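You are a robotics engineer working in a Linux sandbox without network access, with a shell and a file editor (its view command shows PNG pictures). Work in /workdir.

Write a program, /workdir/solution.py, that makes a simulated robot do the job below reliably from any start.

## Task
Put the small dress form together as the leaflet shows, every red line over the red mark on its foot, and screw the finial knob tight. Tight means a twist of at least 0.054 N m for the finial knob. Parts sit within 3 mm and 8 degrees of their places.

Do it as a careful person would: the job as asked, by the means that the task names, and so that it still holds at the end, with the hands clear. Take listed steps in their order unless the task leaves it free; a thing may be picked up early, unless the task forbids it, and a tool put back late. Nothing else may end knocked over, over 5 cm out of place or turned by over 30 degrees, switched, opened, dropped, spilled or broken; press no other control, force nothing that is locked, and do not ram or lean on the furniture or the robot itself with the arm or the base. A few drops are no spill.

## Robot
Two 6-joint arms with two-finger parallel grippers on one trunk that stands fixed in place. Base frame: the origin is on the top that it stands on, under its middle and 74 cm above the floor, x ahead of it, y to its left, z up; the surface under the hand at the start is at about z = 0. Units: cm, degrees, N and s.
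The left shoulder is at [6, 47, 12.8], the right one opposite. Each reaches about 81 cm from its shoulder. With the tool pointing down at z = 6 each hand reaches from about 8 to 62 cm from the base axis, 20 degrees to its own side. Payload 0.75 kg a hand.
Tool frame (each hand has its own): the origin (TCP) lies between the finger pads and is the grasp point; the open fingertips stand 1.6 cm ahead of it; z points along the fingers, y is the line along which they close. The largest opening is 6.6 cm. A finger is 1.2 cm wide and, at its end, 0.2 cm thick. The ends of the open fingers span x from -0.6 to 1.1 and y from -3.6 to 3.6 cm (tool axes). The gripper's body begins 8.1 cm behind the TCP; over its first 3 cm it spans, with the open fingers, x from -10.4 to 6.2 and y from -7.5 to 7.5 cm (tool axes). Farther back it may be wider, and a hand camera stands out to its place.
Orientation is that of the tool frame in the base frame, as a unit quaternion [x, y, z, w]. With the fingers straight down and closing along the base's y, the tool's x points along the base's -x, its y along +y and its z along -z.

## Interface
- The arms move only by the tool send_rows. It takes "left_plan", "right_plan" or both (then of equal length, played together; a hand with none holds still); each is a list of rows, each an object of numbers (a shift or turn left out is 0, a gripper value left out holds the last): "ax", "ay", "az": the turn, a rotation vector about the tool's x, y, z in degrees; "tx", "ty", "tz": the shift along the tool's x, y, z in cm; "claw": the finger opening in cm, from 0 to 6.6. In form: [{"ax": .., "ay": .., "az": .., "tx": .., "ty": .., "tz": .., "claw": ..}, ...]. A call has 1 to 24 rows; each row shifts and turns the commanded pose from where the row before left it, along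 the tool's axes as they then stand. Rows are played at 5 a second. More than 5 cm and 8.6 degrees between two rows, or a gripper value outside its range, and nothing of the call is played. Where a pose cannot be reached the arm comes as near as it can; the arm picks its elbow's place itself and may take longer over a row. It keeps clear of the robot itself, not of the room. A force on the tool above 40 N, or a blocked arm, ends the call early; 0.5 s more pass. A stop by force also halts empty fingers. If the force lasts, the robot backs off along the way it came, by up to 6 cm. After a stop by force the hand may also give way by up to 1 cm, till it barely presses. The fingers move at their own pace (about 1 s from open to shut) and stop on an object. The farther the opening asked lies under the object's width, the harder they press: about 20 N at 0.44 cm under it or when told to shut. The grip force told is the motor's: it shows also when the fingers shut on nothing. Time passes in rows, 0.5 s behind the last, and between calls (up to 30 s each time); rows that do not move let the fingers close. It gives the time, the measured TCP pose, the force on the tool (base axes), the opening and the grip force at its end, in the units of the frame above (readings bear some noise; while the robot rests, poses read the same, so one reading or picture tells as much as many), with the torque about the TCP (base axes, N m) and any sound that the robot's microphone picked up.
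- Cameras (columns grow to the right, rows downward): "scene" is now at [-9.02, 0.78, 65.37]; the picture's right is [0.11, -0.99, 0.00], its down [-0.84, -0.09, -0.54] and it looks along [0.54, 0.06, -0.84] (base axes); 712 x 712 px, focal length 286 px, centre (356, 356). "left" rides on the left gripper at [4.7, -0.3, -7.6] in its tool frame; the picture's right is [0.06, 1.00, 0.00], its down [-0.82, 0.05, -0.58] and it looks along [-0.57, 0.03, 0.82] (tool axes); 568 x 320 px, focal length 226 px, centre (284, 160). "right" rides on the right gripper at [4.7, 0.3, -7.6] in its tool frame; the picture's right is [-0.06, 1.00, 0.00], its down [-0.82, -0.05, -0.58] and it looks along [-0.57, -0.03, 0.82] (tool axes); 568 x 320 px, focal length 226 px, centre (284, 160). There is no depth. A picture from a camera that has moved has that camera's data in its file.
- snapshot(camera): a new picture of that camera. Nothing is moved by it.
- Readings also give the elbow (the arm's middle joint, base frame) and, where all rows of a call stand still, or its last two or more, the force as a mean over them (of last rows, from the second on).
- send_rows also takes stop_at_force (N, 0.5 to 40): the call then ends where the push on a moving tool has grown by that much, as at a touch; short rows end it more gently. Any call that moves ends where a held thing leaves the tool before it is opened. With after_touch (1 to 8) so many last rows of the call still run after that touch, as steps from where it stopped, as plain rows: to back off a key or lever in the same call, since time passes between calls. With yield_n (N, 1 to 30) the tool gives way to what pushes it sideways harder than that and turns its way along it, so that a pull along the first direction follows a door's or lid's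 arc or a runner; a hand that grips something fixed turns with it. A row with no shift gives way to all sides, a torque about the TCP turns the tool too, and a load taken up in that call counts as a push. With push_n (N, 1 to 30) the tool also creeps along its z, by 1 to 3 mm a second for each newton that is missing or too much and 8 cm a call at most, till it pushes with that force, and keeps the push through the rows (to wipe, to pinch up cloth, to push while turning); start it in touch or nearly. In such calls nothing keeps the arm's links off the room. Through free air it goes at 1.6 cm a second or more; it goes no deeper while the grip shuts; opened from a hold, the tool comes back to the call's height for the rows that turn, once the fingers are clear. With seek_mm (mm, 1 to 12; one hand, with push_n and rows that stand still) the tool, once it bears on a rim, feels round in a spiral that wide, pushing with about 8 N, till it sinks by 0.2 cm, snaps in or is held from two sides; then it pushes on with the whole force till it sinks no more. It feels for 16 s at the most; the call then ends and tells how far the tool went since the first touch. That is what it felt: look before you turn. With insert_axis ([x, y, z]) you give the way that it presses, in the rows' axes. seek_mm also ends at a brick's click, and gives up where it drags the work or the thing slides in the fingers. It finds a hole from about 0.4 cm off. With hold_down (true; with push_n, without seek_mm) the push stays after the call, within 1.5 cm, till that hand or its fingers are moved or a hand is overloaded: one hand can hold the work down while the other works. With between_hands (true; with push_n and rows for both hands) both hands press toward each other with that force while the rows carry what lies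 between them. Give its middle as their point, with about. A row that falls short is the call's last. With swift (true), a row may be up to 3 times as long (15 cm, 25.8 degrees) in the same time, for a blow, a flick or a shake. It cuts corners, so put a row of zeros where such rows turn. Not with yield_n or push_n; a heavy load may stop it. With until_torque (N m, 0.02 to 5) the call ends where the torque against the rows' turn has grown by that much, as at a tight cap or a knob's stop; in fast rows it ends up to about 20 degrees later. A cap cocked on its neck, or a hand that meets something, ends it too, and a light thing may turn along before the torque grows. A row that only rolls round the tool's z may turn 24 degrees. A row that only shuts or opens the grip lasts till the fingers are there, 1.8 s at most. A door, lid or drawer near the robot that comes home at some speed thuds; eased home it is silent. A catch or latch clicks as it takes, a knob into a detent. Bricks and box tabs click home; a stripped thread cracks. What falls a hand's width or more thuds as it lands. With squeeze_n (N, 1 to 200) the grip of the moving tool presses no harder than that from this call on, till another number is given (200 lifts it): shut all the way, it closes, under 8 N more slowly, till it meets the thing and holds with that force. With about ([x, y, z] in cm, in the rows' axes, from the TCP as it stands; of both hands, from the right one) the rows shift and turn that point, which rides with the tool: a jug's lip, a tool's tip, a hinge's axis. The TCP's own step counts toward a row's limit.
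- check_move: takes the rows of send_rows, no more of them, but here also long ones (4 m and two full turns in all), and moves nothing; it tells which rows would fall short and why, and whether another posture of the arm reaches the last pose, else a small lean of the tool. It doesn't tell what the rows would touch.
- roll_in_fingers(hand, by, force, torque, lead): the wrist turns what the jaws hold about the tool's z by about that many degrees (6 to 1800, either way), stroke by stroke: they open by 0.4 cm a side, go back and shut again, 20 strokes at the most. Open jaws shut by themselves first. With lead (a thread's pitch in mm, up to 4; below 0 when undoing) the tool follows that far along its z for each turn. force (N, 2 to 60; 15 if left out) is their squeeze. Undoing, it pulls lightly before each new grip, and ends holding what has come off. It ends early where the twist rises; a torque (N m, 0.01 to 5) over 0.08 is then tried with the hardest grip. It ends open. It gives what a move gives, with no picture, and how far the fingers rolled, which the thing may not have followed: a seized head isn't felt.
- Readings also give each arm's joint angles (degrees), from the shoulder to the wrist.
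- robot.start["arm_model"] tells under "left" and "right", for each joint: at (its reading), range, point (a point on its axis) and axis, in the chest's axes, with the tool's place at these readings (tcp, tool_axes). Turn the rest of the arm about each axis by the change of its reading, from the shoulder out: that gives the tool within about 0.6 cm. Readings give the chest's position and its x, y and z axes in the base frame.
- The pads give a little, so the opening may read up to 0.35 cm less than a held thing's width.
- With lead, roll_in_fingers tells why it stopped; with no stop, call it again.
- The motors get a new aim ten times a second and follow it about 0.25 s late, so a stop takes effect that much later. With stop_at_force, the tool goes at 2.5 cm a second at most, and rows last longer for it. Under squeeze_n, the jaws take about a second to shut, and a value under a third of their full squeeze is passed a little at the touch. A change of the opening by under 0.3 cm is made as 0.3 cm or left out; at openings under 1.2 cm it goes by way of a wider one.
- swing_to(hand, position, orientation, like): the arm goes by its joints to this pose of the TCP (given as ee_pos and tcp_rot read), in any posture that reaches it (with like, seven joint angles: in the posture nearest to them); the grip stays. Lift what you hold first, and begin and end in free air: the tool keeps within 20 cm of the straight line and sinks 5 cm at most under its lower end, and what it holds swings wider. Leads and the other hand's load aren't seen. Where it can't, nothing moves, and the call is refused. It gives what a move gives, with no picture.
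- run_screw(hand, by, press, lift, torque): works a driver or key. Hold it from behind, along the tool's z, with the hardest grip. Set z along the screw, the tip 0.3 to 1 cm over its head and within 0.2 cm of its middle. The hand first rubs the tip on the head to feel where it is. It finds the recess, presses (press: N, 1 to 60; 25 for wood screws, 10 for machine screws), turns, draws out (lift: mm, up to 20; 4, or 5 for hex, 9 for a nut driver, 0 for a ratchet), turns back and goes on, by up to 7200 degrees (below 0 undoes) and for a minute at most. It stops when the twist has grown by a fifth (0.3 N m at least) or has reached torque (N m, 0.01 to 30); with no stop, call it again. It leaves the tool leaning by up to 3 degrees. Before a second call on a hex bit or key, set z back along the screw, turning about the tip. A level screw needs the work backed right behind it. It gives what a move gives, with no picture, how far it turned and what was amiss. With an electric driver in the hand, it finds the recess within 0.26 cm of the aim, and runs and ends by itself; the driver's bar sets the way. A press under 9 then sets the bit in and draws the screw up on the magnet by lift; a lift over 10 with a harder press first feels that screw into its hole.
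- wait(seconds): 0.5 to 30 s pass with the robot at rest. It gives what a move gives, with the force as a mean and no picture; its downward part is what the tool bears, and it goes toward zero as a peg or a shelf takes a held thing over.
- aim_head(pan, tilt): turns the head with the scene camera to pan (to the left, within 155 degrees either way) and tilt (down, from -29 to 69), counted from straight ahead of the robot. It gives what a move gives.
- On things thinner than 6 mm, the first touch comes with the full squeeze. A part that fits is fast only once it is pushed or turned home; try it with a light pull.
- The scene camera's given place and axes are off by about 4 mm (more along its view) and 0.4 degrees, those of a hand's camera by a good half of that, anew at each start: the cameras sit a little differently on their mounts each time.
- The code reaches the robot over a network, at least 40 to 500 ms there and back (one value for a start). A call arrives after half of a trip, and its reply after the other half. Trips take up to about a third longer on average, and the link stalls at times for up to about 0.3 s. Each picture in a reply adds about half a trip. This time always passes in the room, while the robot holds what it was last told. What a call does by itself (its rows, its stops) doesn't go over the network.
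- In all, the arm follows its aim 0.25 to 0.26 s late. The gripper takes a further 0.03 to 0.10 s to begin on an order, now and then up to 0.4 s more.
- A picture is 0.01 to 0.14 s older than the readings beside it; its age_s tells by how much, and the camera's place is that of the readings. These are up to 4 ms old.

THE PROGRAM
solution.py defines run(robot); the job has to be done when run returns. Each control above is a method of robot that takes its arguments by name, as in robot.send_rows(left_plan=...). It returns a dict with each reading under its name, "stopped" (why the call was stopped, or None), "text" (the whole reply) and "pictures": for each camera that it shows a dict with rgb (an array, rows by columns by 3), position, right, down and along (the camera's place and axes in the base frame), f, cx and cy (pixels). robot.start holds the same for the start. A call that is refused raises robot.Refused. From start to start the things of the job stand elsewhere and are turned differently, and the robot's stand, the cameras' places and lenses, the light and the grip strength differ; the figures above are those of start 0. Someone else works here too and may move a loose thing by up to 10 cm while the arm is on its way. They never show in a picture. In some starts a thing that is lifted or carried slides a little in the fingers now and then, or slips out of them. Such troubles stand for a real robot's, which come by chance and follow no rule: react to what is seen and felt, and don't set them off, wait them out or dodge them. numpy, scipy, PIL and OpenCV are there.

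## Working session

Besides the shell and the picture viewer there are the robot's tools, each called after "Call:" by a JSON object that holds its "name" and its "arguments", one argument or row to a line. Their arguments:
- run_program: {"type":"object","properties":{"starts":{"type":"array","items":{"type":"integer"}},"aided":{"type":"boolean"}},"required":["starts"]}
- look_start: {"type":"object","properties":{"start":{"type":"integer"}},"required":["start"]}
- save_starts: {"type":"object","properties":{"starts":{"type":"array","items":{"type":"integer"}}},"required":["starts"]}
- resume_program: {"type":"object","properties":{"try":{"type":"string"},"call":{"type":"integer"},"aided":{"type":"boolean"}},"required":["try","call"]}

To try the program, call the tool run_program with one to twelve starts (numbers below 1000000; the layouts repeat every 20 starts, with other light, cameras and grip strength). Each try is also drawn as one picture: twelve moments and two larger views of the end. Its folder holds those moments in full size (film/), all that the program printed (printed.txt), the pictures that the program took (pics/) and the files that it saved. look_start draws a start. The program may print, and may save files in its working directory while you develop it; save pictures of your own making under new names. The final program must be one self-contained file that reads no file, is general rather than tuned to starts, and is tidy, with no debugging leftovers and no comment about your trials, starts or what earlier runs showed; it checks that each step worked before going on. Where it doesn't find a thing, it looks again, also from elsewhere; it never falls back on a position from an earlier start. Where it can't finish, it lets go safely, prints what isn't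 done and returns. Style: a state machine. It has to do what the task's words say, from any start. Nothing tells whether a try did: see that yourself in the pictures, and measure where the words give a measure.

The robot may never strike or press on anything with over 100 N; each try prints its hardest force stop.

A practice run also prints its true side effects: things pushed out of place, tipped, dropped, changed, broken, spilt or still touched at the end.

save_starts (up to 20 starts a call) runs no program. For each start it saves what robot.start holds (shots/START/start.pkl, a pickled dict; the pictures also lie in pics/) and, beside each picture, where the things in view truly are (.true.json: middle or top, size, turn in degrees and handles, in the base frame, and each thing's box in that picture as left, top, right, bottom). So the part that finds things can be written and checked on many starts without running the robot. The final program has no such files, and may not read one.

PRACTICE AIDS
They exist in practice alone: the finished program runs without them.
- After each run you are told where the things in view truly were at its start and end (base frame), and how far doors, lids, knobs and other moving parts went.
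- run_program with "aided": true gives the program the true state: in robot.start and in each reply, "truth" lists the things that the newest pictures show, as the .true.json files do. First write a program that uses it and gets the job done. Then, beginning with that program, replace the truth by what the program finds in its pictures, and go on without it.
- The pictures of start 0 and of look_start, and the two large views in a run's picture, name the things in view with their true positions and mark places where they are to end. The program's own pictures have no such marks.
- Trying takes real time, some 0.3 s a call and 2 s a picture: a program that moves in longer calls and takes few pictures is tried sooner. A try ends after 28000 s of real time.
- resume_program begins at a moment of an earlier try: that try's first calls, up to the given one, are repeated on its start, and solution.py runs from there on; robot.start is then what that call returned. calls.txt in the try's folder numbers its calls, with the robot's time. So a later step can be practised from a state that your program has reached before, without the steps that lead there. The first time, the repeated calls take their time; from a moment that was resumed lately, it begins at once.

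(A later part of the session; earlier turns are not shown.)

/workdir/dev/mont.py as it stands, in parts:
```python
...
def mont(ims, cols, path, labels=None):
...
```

Call:
{"name": "run_program", "arguments": {
  "starts": [19],
  "aided": true
}}

```text
start 19: the program ran to its end; ended at 152 s after 120 calls; force stops 0; side effects: none; picture: runs/007_start19/film.png
truly, at the start (base frame, cm): dress form foot middle [35.9, -0.6, 2.3], turned -92.0 degrees; turned column middle [23.6, 3.2, 4.8], turned 106.0 degrees; hem cage middle [18.7, -6.7, 3.0], turned 86.0 degrees; hip section middle [42.3, -14.7, 3.5], turned -114.0 degrees; waist section middle [41.1, 27.6, 3.2], turned -126.0 degrees; bust section middle [35.7, 10.0, 3.6], turned -11.0 degrees; shoulder section middle [23.8, -21.7, 3.2], turned -20.0 degrees; neck section middle [39.9, 36.4, 2.5], turned 137.0 degrees; finial knob middle [37.3, -32.4, 2.2], turned 84.0 degrees; dress form work board middle [32.9, -0.5, 0.5], turned -92.0 degrees; dress form leaflet middle [61.5, 1.0, 13.3], turned -90.0 degrees
truly, at the end (base frame, cm): dress form foot middle [35.9, -0.6, 2.3], turned -92.0 degrees; turned column middle [23.6, 3.2, 4.8], turned 106.0 degrees; hem cage middle [18.7, -6.7, 3.0], turned 86.0 degrees; hip section middle [42.3, -14.7, 3.5], turned -114.0 degrees; waist section middle [41.1, 27.6, 3.2], turned -126.0 degrees; bust section middle [35.7, 10.0, 3.6], turned -11.0 degrees; shoulder section middle [23.8, -21.7, 3.2], turned -20.0 degrees; neck section middle [39.9, 36.4, 2.5], turned 137.0 degrees; finial knob middle [37.3, -32.4, 2.2], turned 84.0 degrees
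 -3.9] J [17.2, 2.2, 0.0, 104.3, 0.1, 75.4, -0.6] t 125.3
None left cmd [40.56 41.5  13.63] err [0.11 0.14 0.71] [ 0.64 -0.01  0.1 ] F [0.9, 0.0, 1.9] J [-11.2, 7.0, 0.0, 106.8, 37.3, 82.7, -119.0] t 128.4
neck 40 -80 left cmd [40.31 39.59  6.33] err [ 0.04 -0.05  0.97] [ 0.06  0.15 -0.29] F [0.9, 0.0, 0.9] J [-8.2, 12.9, 0.0, 114.1, 40.6, 71.2, -125.7] t 129.5
None left cmd [40.56 41.5  13.63] err [-0.28 -0.23 -0.17] [-0.62  1.53 -0.17] F [-0.2, 0.1, -1.7] J [-11.1, 8.0, 0.0, 107.9, 38.1, 82.7, -119.6] t 130.8
None left cmd [35.48 43.3  13.24] err [-0.01  0.08  0.47] [ 0.12  0.46 -0.73] F [3.9, 1.5, 0.0] J [-26.1, -12.4, 0.0, 139.6, 63.1, 65.5, -119.1] t 132.8
neck 55 -40 left cmd [36.81 41.23  6.52] err [-0.04  0.22  0.69] [ 0.18 -0.16 -0.32] F [1.3, 0.0, 1.2] J [-20.5, -0.5, 0.0, 144.1, 75.6, 55.7, -135.6] t 133.9
None left cmd [35.48 43.3  13.24] err [-0.28 -0.05  0.01] [-0.65  1.11  0.04] F [-0.9, 0.0, -3.1] J [-26.2, -12.2, 0.0, 140.6, 63.7, 65.2, -119.3] t 135.2
None left cmd [35.52 37.77 14.05] err [-0.5   0.26 -0.19] [ 0.08  1.71 -0.06] F [0.1, -0.2, -2.9] J [16.7, -26.8, 0.0, 139.8, 1.4, 33.7, -1.6] t 137.7
neck 35 0 left cmd [37.16 37.26  6.6 ] err [-0.05  0.23  0.74] [-0.06  0.05 -0.02] F [0.9, -0.9, 1.3] J [16.7, -14.2, 0.0, 145.1, 1.9, 14.2, -2.4] t 138.8
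None left cmd [35.52 37.77 14.05] err [-0.2   0.28 -0.35] [ 0.16  1.22 -0.13] F [-0.5, -0.3, -2.8] J [16.6, -26.2, 0.0, 139.9, 1.2, 32.6, -1.8] t 140.1
None left cmd [32.34 33.25 13.24] err [-0.02  0.09  0.74] [-0.4   0.43 -0.3 ] F [1.3, 0.0, 1.6] J [60.4, -13.7, 0.0, 140.1, -63.2, 64.7, 118.0] t 142.4
neck 55 40 left cmd [34.61 34.19  6.52] err [0.07 0.03 0.87] [-0.16 -0.04  0.15] F [0.2, -1.3, 1.2] J [54.5, -0.9, 0.0, 144.2, -76.1, 55.3, 135.0] t 143.5
None left cmd [32.34 33.25 13.24] err [-0.05  0.43 -0.06] [ 1.    0.45 -0.23] F [-0.2, 1.1, -3.3] J [60.4, -12.5, 0.0, 141.1, -64.4, 64.5, 119.4] t 144.8
None left cmd [37.54 31.83 13.63] err [-0.32  0.12  0.41] [ 0.38  0.53 -0.64] F [-2.7, 2.5, -1.1] J [46.3, 6.7, 0.0, 108.1, -37.8, 82.5, 118.9] t 146.8
neck 40 80 left cmd [38.42 33.55  6.33] err [-0.14 -0.22  0.82] [-0.13  0.08 -0.06] F [1.1, -1.0, 1.3] J [43.5, 13.0, 0.0, 114.4, -40.6, 71.0, 126.1] t 147.8
None left cmd [37.54 31.83 13.63] err [-0.21  0.23 -0.18] [ 1.12  1.18 -0.24] F [-0.2, -0.5, -3.4] J [46.0, 7.8, 0.0, 108.0, -37.9, 82.5, 119.1] t 149.2
None left cmd [26 45 25] err [0.3  0.1  0.58] [0.23 0.23 0.  ] F [2.7, -0.7, 0.4] J [5.5, -28.9, 0.0, 112.0, -0.1, 97.2, 5.4] t 152.1
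```

```bash
cd /workdir && ls -la . dev src runs && cat dev/base.py dev/kin.py dev/util.py dev/mont.py dev/grid.py
```

```text
.:
total 40
drwxr-xr-x  8 agent agent 4096 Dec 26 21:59 .
drwxr-xr-x 22 root  root  4096 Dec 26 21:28 ..
drwxr-xr-x  2 agent agent 4096 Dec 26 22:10 dev
drwxr-xr-x  2 agent agent 4096 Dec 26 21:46 pics
drwxr-xr-x  8 agent agent 4096 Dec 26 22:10 runs
drwxr-xr-x 22 agent agent 4096 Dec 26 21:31 shots
-rw-r--r--  1 agent agent 6367 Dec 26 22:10 solution.py
drwxr-xr-x  2 agent agent 4096 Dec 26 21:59 src
drwxr-xr-x  3 agent agent 4096 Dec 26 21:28 start0

dev:
total 112
drwxr-xr-x 2 agent agent  4096 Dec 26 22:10 .
drwxr-xr-x 8 agent agent  4096 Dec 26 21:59 ..
-rw-r--r-- 1 agent agent  2479 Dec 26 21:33 base.py
-rw-r--r-- 1 agent agent 58994 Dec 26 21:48 cams004.pkl
-rw-r--r-- 1 agent agent   797 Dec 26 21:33 e1.py
-rw-r--r-- 1 agent agent  1675 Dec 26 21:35 e2.py
-rw-r--r-- 1 agent agent  1022 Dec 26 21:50 e3.py
-rw-r--r-- 1 agent agent  2370 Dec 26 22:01 e4.py
-rw-r--r-- 1 agent agent  1245 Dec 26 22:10 e5.py
-rw-r--r-- 1 agent agent  3461 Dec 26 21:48 grid.py
-rw-r--r-- 1 agent agent  2643 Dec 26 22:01 kin.py
-rw-r--r-- 1 agent agent   549 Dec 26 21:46 mont.py
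-rw-r--r-- 1 agent agent  1229 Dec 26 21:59 shapes0.py
-rw-r--r-- 1 agent agent   890 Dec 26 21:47 util.py

runs:
total 32
drwxr-xr-x 8 agent agent 4096 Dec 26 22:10 .
drwxr-xr-x 8 agent agent 4096 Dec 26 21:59 ..
drwxr-xr-x 3 agent agent 4096 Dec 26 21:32 002_start1
drwxr-xr-x 4 agent agent 4096 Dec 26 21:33 003_start0
drwxr-xr-x 4 agent agent 4096 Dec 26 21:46 004_start0
drwxr-xr-x 4 agent agent 4096 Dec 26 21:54 005_start1
drwxr-xr-x 4 agent agent 4096 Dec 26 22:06 006_start19
drwxr-xr-x 4 agent agent 4096 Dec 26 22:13 007_start19

src:
total 20
drwxr-xr-x 2 agent agent 4096 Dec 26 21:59 .
drwxr-xr-x 8 agent agent 4096 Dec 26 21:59 ..
-rw-r--r-- 1 agent agent 2400 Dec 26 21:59 a_geometry.py
-rw-r--r-- 1 agent agent 6613 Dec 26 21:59 b_shape.py
import numpy as np, pickle, os, sys, time
from scipy.spatial.transform import Rotation as Rot

def R_of(q): return Rot.from_quat(q).as_matrix()
def rotz(d): return Rot.from_euler('z', d, degrees=True).as_matrix()
def roty(d): return Rot.from_euler('y', d, degrees=True).as_matrix()
def rotx(d): return Rot.from_euler('x', d, degrees=True).as_matrix()
DOWN = np.diag([-1., 1., -1.])
CAM = {'left': (np.array([4.7,-0.3,-7.6]), np.array([[0.06,1,0],[-0.82,0.05,-0.58],[-0.57,0.03,0.82]]).T),
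       'right': (np.array([4.7,0.3,-7.6]), np.array([[-0.06,1,0],[-0.82,-0.05,-0.58],[-0.57,-0.03,0.82]]).T)}

class Bot:
    def __init__(s, robot):
        s.r = robot; s.last = robot.start; s.log = []
        s.cmd = {h: s.meas(h) for h in ('left', 'right')}
    def meas(s, h):
        return np.array(s.last[h+'_ee_pos'], float), R_of(s.last[h+'_tcp_rot'])
    def call(s, name, tag=None, **kw):
        out = getattr(s.r, name)(**kw)
        if 'left_ee_pos' in out: s.last = out
        s.log.append((name, tag, kw, out, {h: (s.cmd[h][0].copy(), s.cmd[h][1].copy()) for h in s.cmd}))
        return out
    def rows(s, h, p, R, step=3.0, astep=8.0, claw=None):
        p0, R0 = s.cmd[h]
        rv = Rot.from_matrix(R0.T @ R).as_rotvec()
        n = max(1, int(np.ceil(max(np.linalg.norm(p-p0)/step, np.degrees(np.linalg.norm(rv))/astep))))
        rows = []; Rc = R0
        for i in range(n):
            t = Rc.T @ (p-p0)/n; a = np.degrees(rv)/n
            row = dict(tx=t[0], ty=t[1], tz=t[2], ax=a[0], ay=a[1], az=a[2])
            if claw is not None: row['claw'] = claw
            rows.append({k: float(v) for k, v in row.items()})
            Rc = Rc @ Rot.from_rotvec(rv/n).as_matrix()
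        return rows
    def move(s, h, p, R, step=3.0, astep=8.0, claw=None, still=0, tag=None, **kw):
        p = np.array(p, float)
        rows = s.rows(h, p, R, step, astep, claw) + [{}]*still
        s.cmd[h] = (p, R)
        for i in range(0, len(rows), 24):
            out = s.call('send_rows', tag, **{h+'_plan': rows[i:i+24]}, **kw)
            if out['stopped']: print('STOP', out['stopped']); break
        pm, Rm = s.meas(h)
        print(tag, h, 'cmd', np.round(p,2), 'err', np.round(pm-p,2), np.round(Rot.from_matrix(Rm@R.T).as_rotvec(degrees=True),2), 'F', out[h+'_contact_force'], 'J', out[h+'_joint angles'], 't', out['clock'], list(out.get('pictures',{})))
        return out
    def save(s, name='log.pkl'):
        pickle.dump((s.r.start, s.log), open(name, 'wb'))
SH = {'left': np.array([6., 47., 12.8]), 'right': np.array([6., -47., 12.8])}
L1, L2, L3, A0 = 30.594, 30.0, 19.97, 11.31
def fk(h, q):
    s = -1 if h == 'left' else 1
    Rb = rotz(s*q[0])
    e = SH[h] + Rb @ roty(q[1]+A0) @ [0,0,L1]
    Rf = Rb @ roty(q[1]+q[3])
    w = e + Rf @ [0,0,L2]
    R = Rf @ rotz(s*q[4]) @ roty(q[5]) @ rotz(s*q[6])
    return w + R @ [0,0,L3], R, e, w
def ik(h, p, R, flip=False):
    s = -1 if h == 'left' else 1
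    w = np.asarray(p) - R[:,2]*L3 - SH[h]
    d = np.linalg.norm(w)
    if d > L1+L2: return None
    az = np.degrees(np.arctan2(w[1], w[0]))
    el = np.degrees(np.arctan2(np.hypot(w[0], w[1]), w[2]))
    a = np.degrees(np.arccos((L1*L1+d*d-L2*L2)/(2*L1*d)))
    b = np.degrees(np.arccos((L2*L2+d*d-L1*L1)/(2*L2*d)))
    q2 = el-a-A0; q4 = el+b-q2
    M = (rotz(az) @ roty(q2+q4)).T @ R
    q6 = np.degrees(np.arccos(np.clip(M[2,2],-1,1)))
    q5 = np.degrees(np.arctan2(M[1,2], M[0,2])); q7 = np.degrees(np.arctan2(M[2,1], -M[2,0]))
    if flip: q5 = (q5+360)%360-180; q7 = (q7+360)%360-180; q6 = -q6
    return np.array([s*az, q2, 0, q4, s*q5, q6, s*q7])
def ok(h, p, R):
    q = ik(h, p, R)
    if q is None: return False
    if 30*np.sin(np.radians(-q[1]))*np.sin(np.radians(q[0])) > 9 or q[5] < 10: return False
    return q[3] > 24 and -100 < q[1] < 68 and abs(q[4]) < 170 and q[5] < 122 and abs(q[6]) < 170 and q[3] < 170
def TR(az, tilt, roll=0): return rotz(az) @ roty(-tilt) @ DOWN @ rotz(roll)
def jmove(b, h, p, R, tag=None, claw=None, step=4.0):
    q0 = ik(h, *b.cmd[h]); q1 = ik(h, p, R)
    N = 200
    P = [fk(h, q0+(q1-q0)*i/N)[:2] for i in range(N+1)]
    P[0] = b.cmd[h]; P[-1] = (np.array(p, float), R)
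    rows = []; i0 = 0
    for i in range(1, N+1):
        nxt = P[min(i+1, N)]
        if i == N or np.linalg.norm(nxt[0]-P[i0][0]) > step or Rot.from_matrix(P[i0][1].T@nxt[1]).magnitude() > np.radians(8):
            t = P[i0][1].T@(P[i][0]-P[i0][0]); a = Rot.from_matrix(P[i0][1].T@P[i][1]).as_rotvec(degrees=True)
            row = dict(tx=t[0], ty=t[1], tz=t[2], ax=a[0], ay=a[1], az=a[2])
            if claw is not None: row['claw'] = claw
            rows.append({k: float(v) for k, v in row.items()}); i0 = i
    b.cmd[h] = P[-1]
    for i in range(0, len(rows), 24):
        out = b.call('send_rows', tag, **{h+'_plan': rows[i:i+24]})
        if out['stopped']: print('STOP', out['stopped']); b.cmd[h] = b.meas(h); break
    pm, Rm = b.meas(h)
    print(tag, h, 'cmd', np.round(p,2), 'err', np.round(pm-p,2), np.round(Rot.from_matrix(Rm@R.T).as_rotvec(degrees=True),2), 'F', out[h+'_contact_force'], 'J', out[h+'_joint angles'], 't', out['clock'])
    return out
import sys; sys.path.insert(0,'/workdir/dev')
import cv2, numpy as np, pickle, json
from scipy.spatial.transform import Rotation as Rot
from mont import mont
np.set_printoptions(precision=2, suppress=True, linewidth=200)
exec(open('/workdir/dev/base.py').read()); exec(open('/workdir/dev/kin.py').read())
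def shots(run):
    st,log=pickle.load(open(f'/workdir/runs/{run}/log.pkl','rb'))
    last=st; out=[]
    for i,l in enumerate(log):
        if 'left_ee_pos' in l[3]: last=l[3]
        if l[0]=='snapshot':
            c,p=list(l[3]['pictures'].items())[0]
            out.append(dict(i=i,tag=l[1],cam=c,pic=p,read=last,truth=l[3].get('truth'),cmd=l[4]))
    return st,out
def camR(p):
    R=np.array([p['right'],p['down'],p['along']]).T
    return Rot.from_matrix(R).as_matrix()
def proj(X,c,R,p):
    Y=(X-c)@R
    return Y[...,:2]/Y[...,2:]*p['f']+[p['cx']-0.5,p['cy']-0.5],Y[...,2]
import cv2, numpy as np, pickle, sys
def mont(ims, cols, path, labels=None):
    ims=[im.copy() for im in ims]
    if labels:
        for im,l in zip(ims,labels): cv2.putText(im,str(l),(4,16),0,0.55,(255,255,0),1,cv2.LINE_AA)
    H=max(i.shape[0] for i in ims); W=max(i.shape[1] for i in ims)
    ims=[cv2.copyMakeBorder(i,0,H-i.shape[0],0,W-i.shape[1],cv2.BORDER_CONSTANT) for i in ims]
    while len(ims)%cols: ims.append(np.zeros_like(ims[0]))
    cv2.imwrite(path,np.vstack([np.hstack(ims[i:i+cols]) for i in range(0,len(ims),cols)])[:,:,::-1])
def skew_cross(a,b): return np.cross(a,b)
def sample(img, uv):
    sh = uv.shape[:-1]
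    m = np.ascontiguousarray(uv.reshape(sh[0], -1, 2), np.float32)
    out = cv2.remap(img, m, None, cv2.INTER_LINEAR, borderMode=cv2.BORDER_REPLICATE)
    return out.reshape(sh + img.shape[2:])
def grid_points(step=0.5):
    P=[];T=[]
    for u in np.arange(-39,37,5):
        v=np.arange(-14.75,15,step); P.append(np.c_[np.full_like(v,u),v,0*v]); T.append(np.tile([0,1.,0],(len(v),1)))
    for v in np.arange(-15,16,5):
        u=np.arange(-38.75,39,step); P.append(np.c_[u,np.full_like(u,v),0*u]); T.append(np.tile([1.,0,0],(len(u),1)))
    return np.vstack(P),np.vstack(T)
GP,GT=grid_points()
def ridge_map(rgb):
    im=cv2.GaussianBlur(rgb.astype(np.float32),(0,0),0.8)
    med=cv2.medianBlur(rgb,9).astype(np.float32)
    blue=((med[...,2]-med[...,0])/(med[...,2]+med[...,0]+10)>0.10)
    blue=cv2.erode(blue.astype(np.uint8),np.ones((5,5)))
    r=(im[...,0]+im[...,1]-med[...,0]-med[...,1])/(med[...,0]+med[...,1]+10)
    return (np.clip(r,0,0.4)*blue).astype(np.float32), blue.astype(np.float32)
def fit_grid(p, c, R, cb, Rb, pivot, sa=3.0, sp=0.4, n=1500, seed=0):
    rm,blue=ridge_map(p['rgb']); H,W=rm.shape
    X=GP@Rb.T+cb; T=GT@Rb.T
    uv,z=proj(X,c,R,p)
    uv2,_=proj(X+np.cross(T,[0,0,1.]),c,R,p)
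    keep=(z>3)&(z<55)&(uv[:,0]>-20)&(uv[:,0]<W+20)&(uv[:,1]>-20)&(uv[:,1]<H+20)
    X=X[keep];T=T[keep]
    if len(X)<30: return None
    rng=np.random.default_rng(seed)
    rb=cv2.GaussianBlur(rm,(0,0),2.0); rb=(rb-cv2.GaussianBlur(rm,(0,0),7))*blue
    rb=cv2.copyMakeBorder(rb[1:-1,1:-1],1,1,1,1,cv2.BORDER_CONSTANT)
    def score(D):
        dR=Rot.from_rotvec(D[:,3:]).as_matrix()
        Rs=dR@R; cs=pivot+dR@(c-pivot)+D[:,:3]
        Y=(X[None,::2]-cs[:,None])@Rs
        uv=Y[...,:2]/Y[...,2:]*p['f']+[p['cx']-.5,p['cy']-.5]
        return sample(rb,uv).sum(1),cs,Rs
    sig=np.r_[[sp]*3,[np.radians(sa)]*3]
    D=rng.normal(size=(n,6))*sig; D[0]=0
    for it in range(5):
        s,cs,Rs=score(D)
        o=np.argsort(-s)[:40]
        if it==4: break
        D=np.vstack([D[o],np.repeat(D[o],15,0)+rng.normal(size=(600,6))*sig*0.35*0.6**it])
    c1,R1=cs[o[0]],Rs[o[0]]
    for rad in (5,4,3,2,2):
        uv,z=proj(X,c1,R1,p); t=proj(X+T*0.05,c1,R1,p)[0]-uv; t/=np.linalg.norm(t,axis=1)[:,None]; nn=np.c_[-t[:,1],t[:,0]]
        ks=np.arange(-rad,rad+.1,.5)
        pts=uv[:,None,None]+ks[None,:,None,None]*nn[:,None,None]+np.arange(-2,3)[None,None,:,None]*t[:,None,None]
        pr=sample(rm,pts).mean(2); bl=sample(blue,pts).mean((1,2))
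        k=pr[:,1:-1].argmax(1)+1; i=np.arange(len(k))
        a,b,cc=pr[i,k-1],pr[i,k],pr[i,k+1]
        good=(b>0.06)&(b>=a)&(b>=cc)&(bl>.9)&(uv[:,0]>3)&(uv[:,0]<W-4)&(uv[:,1]>3)&(uv[:,1]<H-4)
        d=ks[k]+0.25*(a-cc)/np.minimum(a-2*b+cc,-1e-6)
        Y=(X-c1)@R1
        g=(np.c_[nn*p['f']/Y[:,2:],-(nn*Y[:,:2]).sum(1)*p['f']/Y[:,2]**2])@R1.T
        J=-np.c_[g,np.cross(X-c1,g)][good]; d=d[good]
        if len(d)<20: return None
        x=np.zeros(6)
        for _ in range(6):
            r=d-J@x; w=1/(1+(r/(0.15*rad))**2)
            Hs=(J*w[:,None]).T@J
            x=np.linalg.solve(Hs+np.diag(0.1/sig**2),(J*w[:,None]).T@d)
        c1=c1+x[:3]; R1=Rot.from_rotvec(x[3:]).as_matrix()@R1
    return dict(c=c1,R=R1,n=len(d),rms=np.median(abs(r))*1.48,frac=(abs(r)<.7).sum()/max(1,((bl>.9)&(uv[:,0]>3)&(uv[:,0]<W-4)&(uv[:,1]>3)&(uv[:,1]<H-4)).sum()),cov=np.linalg.inv(Hs+np.diag(0.1/sig**2))*0.3**2)
```

```bash
cd /workdir && cat src/a_geometry.py src/b_shape.py dev/shapes0.py
```

```text
import itertools
from dataclasses import dataclass, field

import cv2
import numpy as np
from scipy.interpolate import PchipInterpolator
from scipy.spatial.transform import Rotation

# ----------------------------------------------------------------------------
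# Rigid poses (4 x 4 matrices, cm and degrees)
# ----------------------------------------------------------------------------

UP = np.array([0.0, 0.0, 1.0])


def pose(rot=None, pos=(0.0, 0.0, 0.0)):
    out = np.eye(4)
    if rot is not None:
        out[:3, :3] = rot
    out[:3, 3] = pos
    return out


def shift(x=0.0, y=0.0, z=0.0):
    return pose(pos=(x, y, z))


def turn(axis, degrees):
    """The pose that turns about the x, y or z axis (0, 1 or 2)."""
    c, s = np.cos(np.radians(degrees)), np.sin(np.radians(degrees))
    i, j = (axis + 1) % 3, (axis + 2) % 3
    out = np.eye(4)
    out[i, i], out[i, j], out[j, i], out[j, j] = c, -s, s, c
    return out


def inverse(T):
    return pose(T[:3, :3].T, -T[:3, :3].T @ T[:3, 3])


def carry(T, points):
    return np.asarray(points) @ T[:3, :3].T + T[:3, 3]


def nudged(T, step):
    """T shifted by step[:3] and turned about its origin by step[3:] (outer axes)."""
    rot = cv2.Rodrigues(np.radians(np.asarray(step[3:], float)))[0]
    return pose(rot @ T[:3, :3], T[:3, 3] + step[:3])


def offset(T, ref):
    """The step that nudges ref into T."""
    rot = Rotation.from_matrix(T[:3, :3] @ ref[:3, :3].T)
    return np.r_[T[:3, 3] - ref[:3, 3], rot.as_rotvec(degrees=True)]


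def norm(v):
    return np.linalg.norm(v, axis=-1)


def unit(v):
    return v / np.maximum(norm(v), 1e-9)[..., None]


def wrap(degrees, period=360.0):
    return (degrees + period / 2) % period - period / 2


def bearing(v):
    return float(np.degrees(np.arctan2(v[1], v[0])))


def tilt_of(T):
    return float(np.degrees(np.arccos(np.clip(T[2, 2], -1, 1))))


def yaw_of(T):
    return bearing((T[0, 0] + T[1, 1], T[1, 0] - T[0, 1]))


def levelled(T):
    return shift(*T[:3, 3]) @ turn(2, yaw_of(T))


def spread(cm, degrees):
    """A pose covariance from standard deviations (one number or three of each)."""
    return np.diag(np.r_[np.broadcast_to(cm, 3), np.broadcast_to(degrees, 3)] ** 2.0)


def lever(arm):
    """Maps a pose step to the step of a point at arm from the origin."""
    out = np.eye(6)
    out[:3, 3:] = np.radians(np.cross(np.eye(3), arm).T)
    return out


# ----------------------------------------------------------------------------
# Shapes: surfaces, edges and painted lines that a camera can be matched to
# ----------------------------------------------------------------------------

OUTLINE, CREASE, DARK_LINE, RED_LINE, LIGHT_LINE = range(5)
ANGLES = np.radians(np.arange(0, 360, 5.0))
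LAYER = 0.05


def ring(radius, z):
    return np.stack([radius * np.cos(ANGLES), radius * np.sin(ANGLES), z + 0 * ANGLES], -1)


def between(a, b, count):
    """Evenly spread points that keep off both ends."""
    t = (np.arange(count)[:, None] + 0.5) / count
    return np.asarray(a) * (1 - t) + np.asarray(b) * t


class Shape:
    """A body round its z axis, which stands on z = 0 and faces -y."""

    def __init__(self, height):
        self.height = height
        self.pairs = np.zeros((0, 4, 3))  # neighbours on the surface: point, normal, point, normal
        self.lines = np.zeros((0, 3, 3))  # point, tangent, surface normal (0 for a wire)
        self.line_kinds = np.zeros(0, int)
        self.radii = np.zeros((int(np.ceil(height / LAYER)), len(ANGLES)))
        self.layers = (np.arange(len(self.radii)) + 0.5) * LAYER

    def add_pairs(self, p1, n1, p2, n2):
        new = np.stack(np.broadcast_arrays(p1, n1, p2, n2), -2).reshape(-1, 4, 3)
        self.pairs = np.concatenate([self.pairs, new])

    def add_line(self, points, normals, kind):
        tangents = unit(np.gradient(points, axis=0))
        new = np.stack(np.broadcast_arrays(points, tangents, normals), -2)
        self.lines = np.concatenate([self.lines, new])
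        self.line_kinds = np.r_[self.line_kinds, [kind] * len(new)]

    def add_solid(self, *runs):
        """Runs of rings from the bottom up. Each is smooth, with an edge where two meet."""
        runs = [np.array(run) for run in runs]
        below = -UP
        for run in runs:
            around = np.roll(run, -1, 1) - np.roll(run, 1, 1)
            normals = unit(np.cross(around, np.gradient(run, axis=0)))
            self.add_pairs(run[0], below, run[0], normals[0])
            self.add_pairs(run[:-1], normals[:-1], run[1:], normals[1:])
            self.add_pairs(run[1:-1], normals[1:-1],
                           np.roll(run, 1, 1)[1:-1], np.roll(normals, 1, 1)[1:-1])
            below = normals[-1]
        self.add_pairs(runs[-1][-1], below, runs[-1][-1], UP)
        rings = np.concatenate(runs)
        for k in range(len(ANGLES)):
            radius = np.interp(self.layers, rings[:, k, 2], norm(rings[:, k, :2]), 0, 0)
            self.radii[:, k] = np.maximum(self.radii[:, k], radius)

    def add_lathe(self, *runs):
        """Runs of (radius, z), turned round the axis."""
        solid = []
        for run in map(np.array, runs):
            along = np.r_[0, np.cumsum(norm(np.diff(run, axis=0)))]
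            steps = np.linspace(0, along[-1], 3 + int(along[-1] / 0.2))
            solid.append([ring(r, z) for r, z in PchipInterpolator(along, run)(steps)])
        self.add_solid(*solid)

    def add_peg(self, half, z0, z1, chamfer):
        inner, z = half - chamfer, z1 - chamfer
        for quarter in range(4):
            rot = turn(2, 90 * quarter)[:3, :3]
            side, beside, slope = rot[:, 0], rot[:, 1], unit(rot[:, 0] + UP)
            for a, b, n1, n2 in (((half, half, z0), (half, half, z), side, beside),
                                 ((half, -half, z0), (half, half, z0), UP, side),
                                 ((half, -half, z), (half, half, z), side, slope),
                                 ((inner, -inner, z1), (inner, inner, z1), slope, UP)):
                points = between(a, b, 6) @ rot.T
                self.add_pairs(points, n1, points, n2)
        within = (self.layers > z0) & (self.layers < z1)
        halves = half - np.maximum(self.layers[within, None] - z, 0)
        self.radii[within] = halves / np.maximum(abs(np.cos(ANGLES)), abs(np.sin(ANGLES)))

    def add_socket(self, half, z, facing):
        """The rim of a square hole in the level face at z that looks up (1) or down (-1)."""
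        for quarter in range(4):
            rot = turn(2, 90 * quarter)[:3, :3]
            points = between((half, -half, z), (half, half, z), 8) @ rot.T
            self.add_pairs(points, facing * UP, points, unit(facing * UP - 0.1 * rot[:, 0]))

    def depth(self, points):
        """How far points lie inside, measured toward the axis; negative outside."""
        layer = np.floor(points[..., 2] / LAYER).astype(int)
        sector = np.rint(np.arctan2(points[..., 1], points[..., 0]) / ANGLES[1]).astype(int)
        radius = self.radii[np.clip(layer, 0, len(self.radii) - 1), sector % len(ANGLES)]
        ends = np.minimum(points[..., 2], self.height - points[..., 2])
        return np.minimum(radius - np.hypot(points[..., 0], points[..., 1]), ends)

    def hides(self, points, eye):
        """Which points (own frame) lie behind the body as seen from eye."""
        reach = np.hypot(self.radii.max(), self.height / 2)
        rays = unit(eye - points)
        to_middle = UP * self.height / 2 - points
        middle = (to_middle * rays).sum(1)
        half_chord = np.sqrt(np.maximum(reach ** 2 - norm(to_middle) ** 2 + middle ** 2, 0))
        near, far = np.maximum(middle - half_chord, 0.15), middle + half_chord
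        test = (half_chord > 0) & (far > near)
        steps = np.linspace(near[test], far[test], 32).T
        hidden = np.zeros(len(points), bool)
        marched = points[test, None] + steps[..., None] * rays[test, None]
        hidden[test] = (self.depth(marched) > 0.04).any(1)
        return hidden

    def edges(self, eye):
        """Edge points that face eye: points, normals of their planes of sight, kinds."""
        p1, n1, p2, n2 = self.pairs.transpose(1, 0, 2)
        f1, f2 = ((eye - p1) * n1).sum(1), ((eye - p2) * n2).sum(1)
        rim = f1 * f2 < 0
        t = (f1[rim] / (f1[rim] - f2[rim]))[:, None]
        rim_points = p1[rim] * (1 - t) + p2[rim] * t
        rim_normals = unit(n1[rim] * (1 - t) + n2[rim] * t)
        fold = (f1 > 0) & (f2 > 0) & (p1 == p2).all(1)
        points, tangents, normals = self.lines.transpose(1, 0, 2)
        seen = (unit(eye - points) * normals).sum(1) >= 0.3 * norm(normals)
        inner = np.concatenate([p1[fold], points[seen]])
        along = np.concatenate([np.cross(n1[fold], n2[fold]), tangents[seen]])
        kinds = np.r_[[OUTLINE] * rim.sum(), [CREASE] * fold.sum(), self.line_kinds[seen]]
        return (np.concatenate([rim_points, inner]),
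                np.concatenate([rim_normals, unit(np.cross(along, eye - inner))]), kinds.astype(int))

# parametric models for offline measuring
def torso_r(th, z, P):
    zs=np.linspace(0,P['h'],len(P['a']))
    a,bf,bb=[PchipInterpolator(zs,P[k])(z) for k in ('a','bf','bb')]
    b=np.where(np.sin(th)<0,bf,bb); n=P['n']
    r=(abs(np.cos(th)/a)**n+abs(np.sin(th)/b)**n)**(-1/n)
    if 'bump' in P:
        amp=PchipInterpolator(zs,P['bump'])(z)
        off=abs(wrap(np.degrees(th)+90))
        r=r+amp*(np.exp(-((off-P['b0'])/P['bs'])**2)+np.exp(-((off+P['b0'])/P['bs'])**2))
    return r
def surf(th,z,P):
    r=torso_r(th,z,P); return np.stack([r*np.cos(th),r*np.sin(th),z+0*th],-1)
def section(P):
    s=Shape(P['top']+0.1)
    s.add_solid([ring(torso_r(ANGLES,z,P),z) for z in np.linspace(0,P['h'],19)])
    s.add_peg(P['half'],P['h'],P['top'],P['ch'])
    z=np.linspace(0.15,P['h']*P.get('_lt',1)-0.15,14)
    zs=np.linspace(0,P['h'],len(P['sf']))
    sf=PchipInterpolator(zs,P['sf'])(z); sb=PchipInterpolator(zs,P['sb'])(z)
    for th,kind in ((-90+0*z,RED_LINE),(0*z,DARK_LINE),(180+0*z,DARK_LINE),(-90+sf,DARK_LINE),(-90-sf,DARK_LINE),(90+sb,DARK_LINE),(90-sb,DARK_LINE)):
        th=np.radians(th); p=surf(th,z,P); n=unit(np.cross(surf(th+.01,z,P)-p,surf(th,z+.01,P)-p))
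        s.add_line(p+n*0.02,n,kind)
    return s
```

View /workdir/start0/pics/000_scene.png

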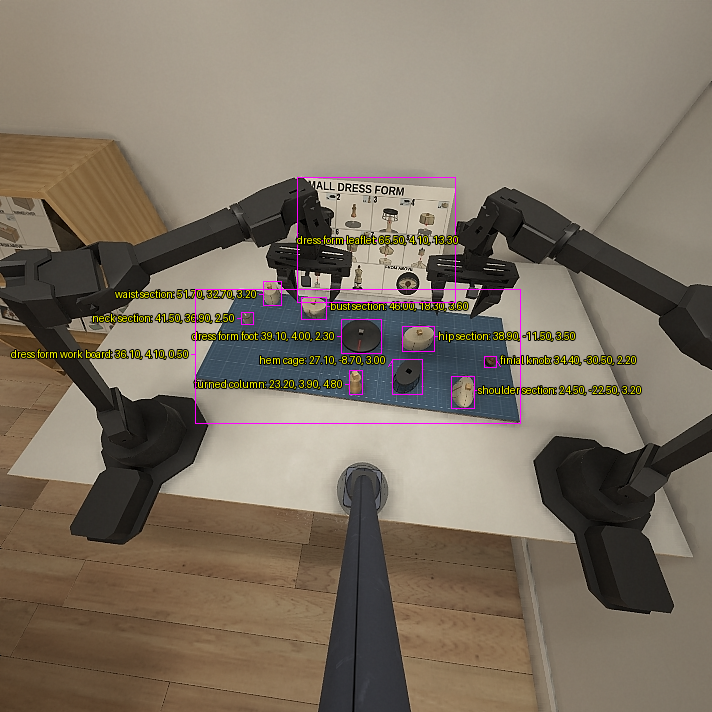

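```bash
cd /workdir && ls runs/006_start19/pics | head -100 | tr '\n' ' '; ls runs/007_start19/ runs/007_start19/pics | tr '\n' ' '; cat dev/e4.py dev/e5.py; cat > /tmp/m1.py <<'E'
exec(open('/workdir/dev/util.py').read())
import glob
def ld(n): return cv2.imread(glob.glob(f'/workdir/runs/006_start19/pics/{n:03d}_*.png')[0])[:,:,::-1]
ns=[7,10,12,15,22,27]
mont([ld(n) for n in ns],2,'/workdir/pics/m_fing.png',ns)
ns=[37,41,44,47,51,56]
mont([ld(n)[::-1,::-1] for n in ns],2,'/workdir/pics/m_grip.png',ns)
ns=[62,66,70,73,77,81]
mont([ld(n)[::-1,::-1] for n in ns],2,'/workdir/pics/m_grip2.png',ns)
E
python /tmp/m1.py
```

```text
000_left.json 000_left.png 000_right.json 000_right.png 000_scene.json 000_scene.png 004_scene.json 004_scene.png 007_left.json 007_left.png 010_left.json 010_left.png 012_left.json 012_left.png 015_left.json 015_left.png 017_left.json 017_left.png 022_right.json 022_right.png 025_right.json 025_right.png 027_right.json 027_right.png 029_right.json 029_right.png 032_right.json 032_right.png 037_left.json 037_left.png 038_right.json 038_right.png 041_left.json 041_left.png 042_right.json 042_right.png 044_left.json 044_left.png 045_right.json 045_right.png 047_left.json 047_left.png 048_right.json 048_right.png 051_left.json 051_left.png 052_right.json 052_right.png 056_left.json 056_left.png 057_right.json 057_right.png 062_left.json 062_left.png 066_left.json 066_left.png 070_left.json 070_left.png 073_left.json 073_left.png 077_left.json 077_left.png 081_left.json 081_left.png 090_right.json 090_right.png 095_right.json 095_right.png 099_right.json 099_right.png 104_right.json 104_right.png 109_right.json 109_right.png 113_right.json 113_right.png 118_right.json 118_right.png 122_right.json 122_right.png 127_right.json 127_right.png 131_right.json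 131_right.png 136_right.json 136_right.png 141_right.json 141_right.png 145_right.json 145_right.png 150_right.json 150_right.png 156_right.json 156_right.png 160_right.json 160_right.png 165_right.json 165_right.png 169_right.json 169_right.png runs/007_start19/: calls.txt film film.png log.pkl pics printed.txt solution.py  runs/007_start19/pics: 000_left.json 000_left.png 000_right.json 000_right.png 000_scene.json 000_scene.png 004_scene.json 004_scene.png 008_left.json 008_left.png 012_left.json 012_left.png 017_left.json 017_left.png 022_left.json 022_left.png 027_left.json 027_left.png 032_left.json 032_left.png 037_left.json 037_left.png 041_left.json 041_left.png 046_left.json 046_left.png 051_left.json 051_left.png 056_left.json 056_left.png 061_left.json 061_left.png 066_left.json 066_left.png 070_left.json 070_left.png 075_left.json 075_left.png 080_left.json 080_left.png 085_left.json 085_left.png 090_left.json 090_left.png 095_left.json 095_left.png 099_left.json 099_left.png 104_left.json 104_left.png 109_left.json 109_left.png 113_left.json 113_left.png 118_left.json 118_left.png 123_left.json 123_left.png 127_left.json 127_left.png 132_left.json 132_left.png 137_left.json 137_left.png 141_left.json 141_left.png def run(robot):
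    b = Bot(robot)
    for h in ('left','right'): b.cmd[h] = (b.cmd[h][0], DOWN)
    T = {t['name'].replace('dress form ','').split()[0]: t for t in robot.start['truth']}
    park = {'left': ([26, 45, 25], TR(0,0)), 'right': ([26, -45, 25], TR(0,0))}
    for h in park: jmove(b, h, *park[h])
    b.call('snapshot', 'scene', camera='scene')
    # own fingers against the white table
    for h, s in (('left',1),('right',-1)):
        jmove(b, h, [12, s*22, 14], TR(-s*90,0))
        for w in (6.6, 4.0, 1.3, 0.0, 6.6):
            b.call('send_rows', **{h+'_plan': [dict(claw=w)]+[{}]*4})
            b.call('snapshot', f'fingers {w}', camera=h)
        jmove(b, h, *park[h])
    # the right gripper seen by the left camera
    jmove(b, 'left', [26, 18, 17], TR(-85,50))
    for az in (0,45,90,135,180,-90):
        jmove(b, 'right', [28,-8,14], TR(az,0))
        b.call('snapshot', f'gripper {az}', camera='left')
        b.call('snapshot', f'gripperown {az}', camera='right')
    jmove(b, 'left', [27, 8, 14], TR(-85,50))
    for az, w in ((0,6.6),(90,6.6),(180,6.6),(180,1.3),(90,1.3),(0,1.3)):
        jmove(b, 'right', [28,-4,13], TR(az,0), claw=w)
        b.call('wait', seconds=1.0)
        b.call('snapshot', f'gripper {az} {w}', camera='left')
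    jmove(b, 'right', [28,-12,22], TR(0,0), claw=6.6)
    jmove(b, 'left', [27, 18, 22], TR(-85,30))
    for h in park: jmove(b, h, *park[h])
    for h, names in (('right', ['hem','hip','shoulder','finial','foot']), ('left', ['foot','turned','bust','waist','neck'])):
        for n in names:
            c = np.array(T[n]['centre'])
            az0 = np.degrees(np.arctan2(*(c-SH[h])[1::-1]))
            for tilt, daz in [(0,0),(40,-80),(55,-40),(55,0),(35,0),(55,40),(40,80)]:
                R = TR(az0+daz, tilt)
                for d in (4,5,6,7,8,9,10):
                    p = c - R @ [0,0,d]
                    if p[2] > (10.5 if n=='turned' else 6.0 if n in ('finial','neck') else 8.5): break
                pu = p - R[:,2]*3 + [0,0,5]
                if not ok(h,p,R) or not ok(h,pu,R): continue
                jmove(b,h,pu,R)
                jmove(b, h, p, R, tag=f'{n} {tilt} {daz}')
                b.call('snapshot', f'{n} {tilt} {daz}', camera=h)
                jmove(b,h,pu,R)
        pu, Ru = b.cmd[h]
        jmove(b, h, pu+[0,0,8], Ru)
        jmove(b, h, *park[h])
    b.save()
def run(robot):
    b = Bot(robot)
    for h in ('left','right'): b.cmd[h] = (b.cmd[h][0], DOWN)
    T = {t['name'].replace('dress form ','').split()[0]: t for t in robot.start['truth']}
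    park = {'left': ([26, 45, 25], TR(0,0)), 'right': ([26, -45, 25], TR(0,0))}
    for h in park: jmove(b, h, *park[h])
    b.call('snapshot', 'scene', camera='scene')
    for h, names in (('left', ['foot','turned','bust','waist','neck']),):
        for n in names:
            c = np.array(T[n]['centre'])
            az0 = np.degrees(np.arctan2(*(c-SH[h])[1::-1]))
            for tilt, daz in [(0,0),(40,-80),(55,-40),(55,0),(35,0),(55,40),(40,80)]:
                R = TR(az0+daz, tilt)
                for d in (4,5,6,7,8,9,10):
                    p = c - R @ [0,0,d]
                    if p[2] > (10.5 if n=='turned' else 6.0 if n in ('finial','neck') else 8.5): break
                pu = p - R[:,2]*3 + [0,0,5]
                if not ok(h,p,R) or not ok(h,pu,R): continue
                jmove(b,h,pu,R)
                jmove(b, h, p, R, tag=f'{n} {tilt} {daz}')
                b.call('snapshot', f'{n} {tilt} {daz}', camera=h)
                jmove(b,h,pu,R)
        pu, Ru = b.cmd[h]
        b.save()
        jmove(b, h, *park[h])
    b.save()
```

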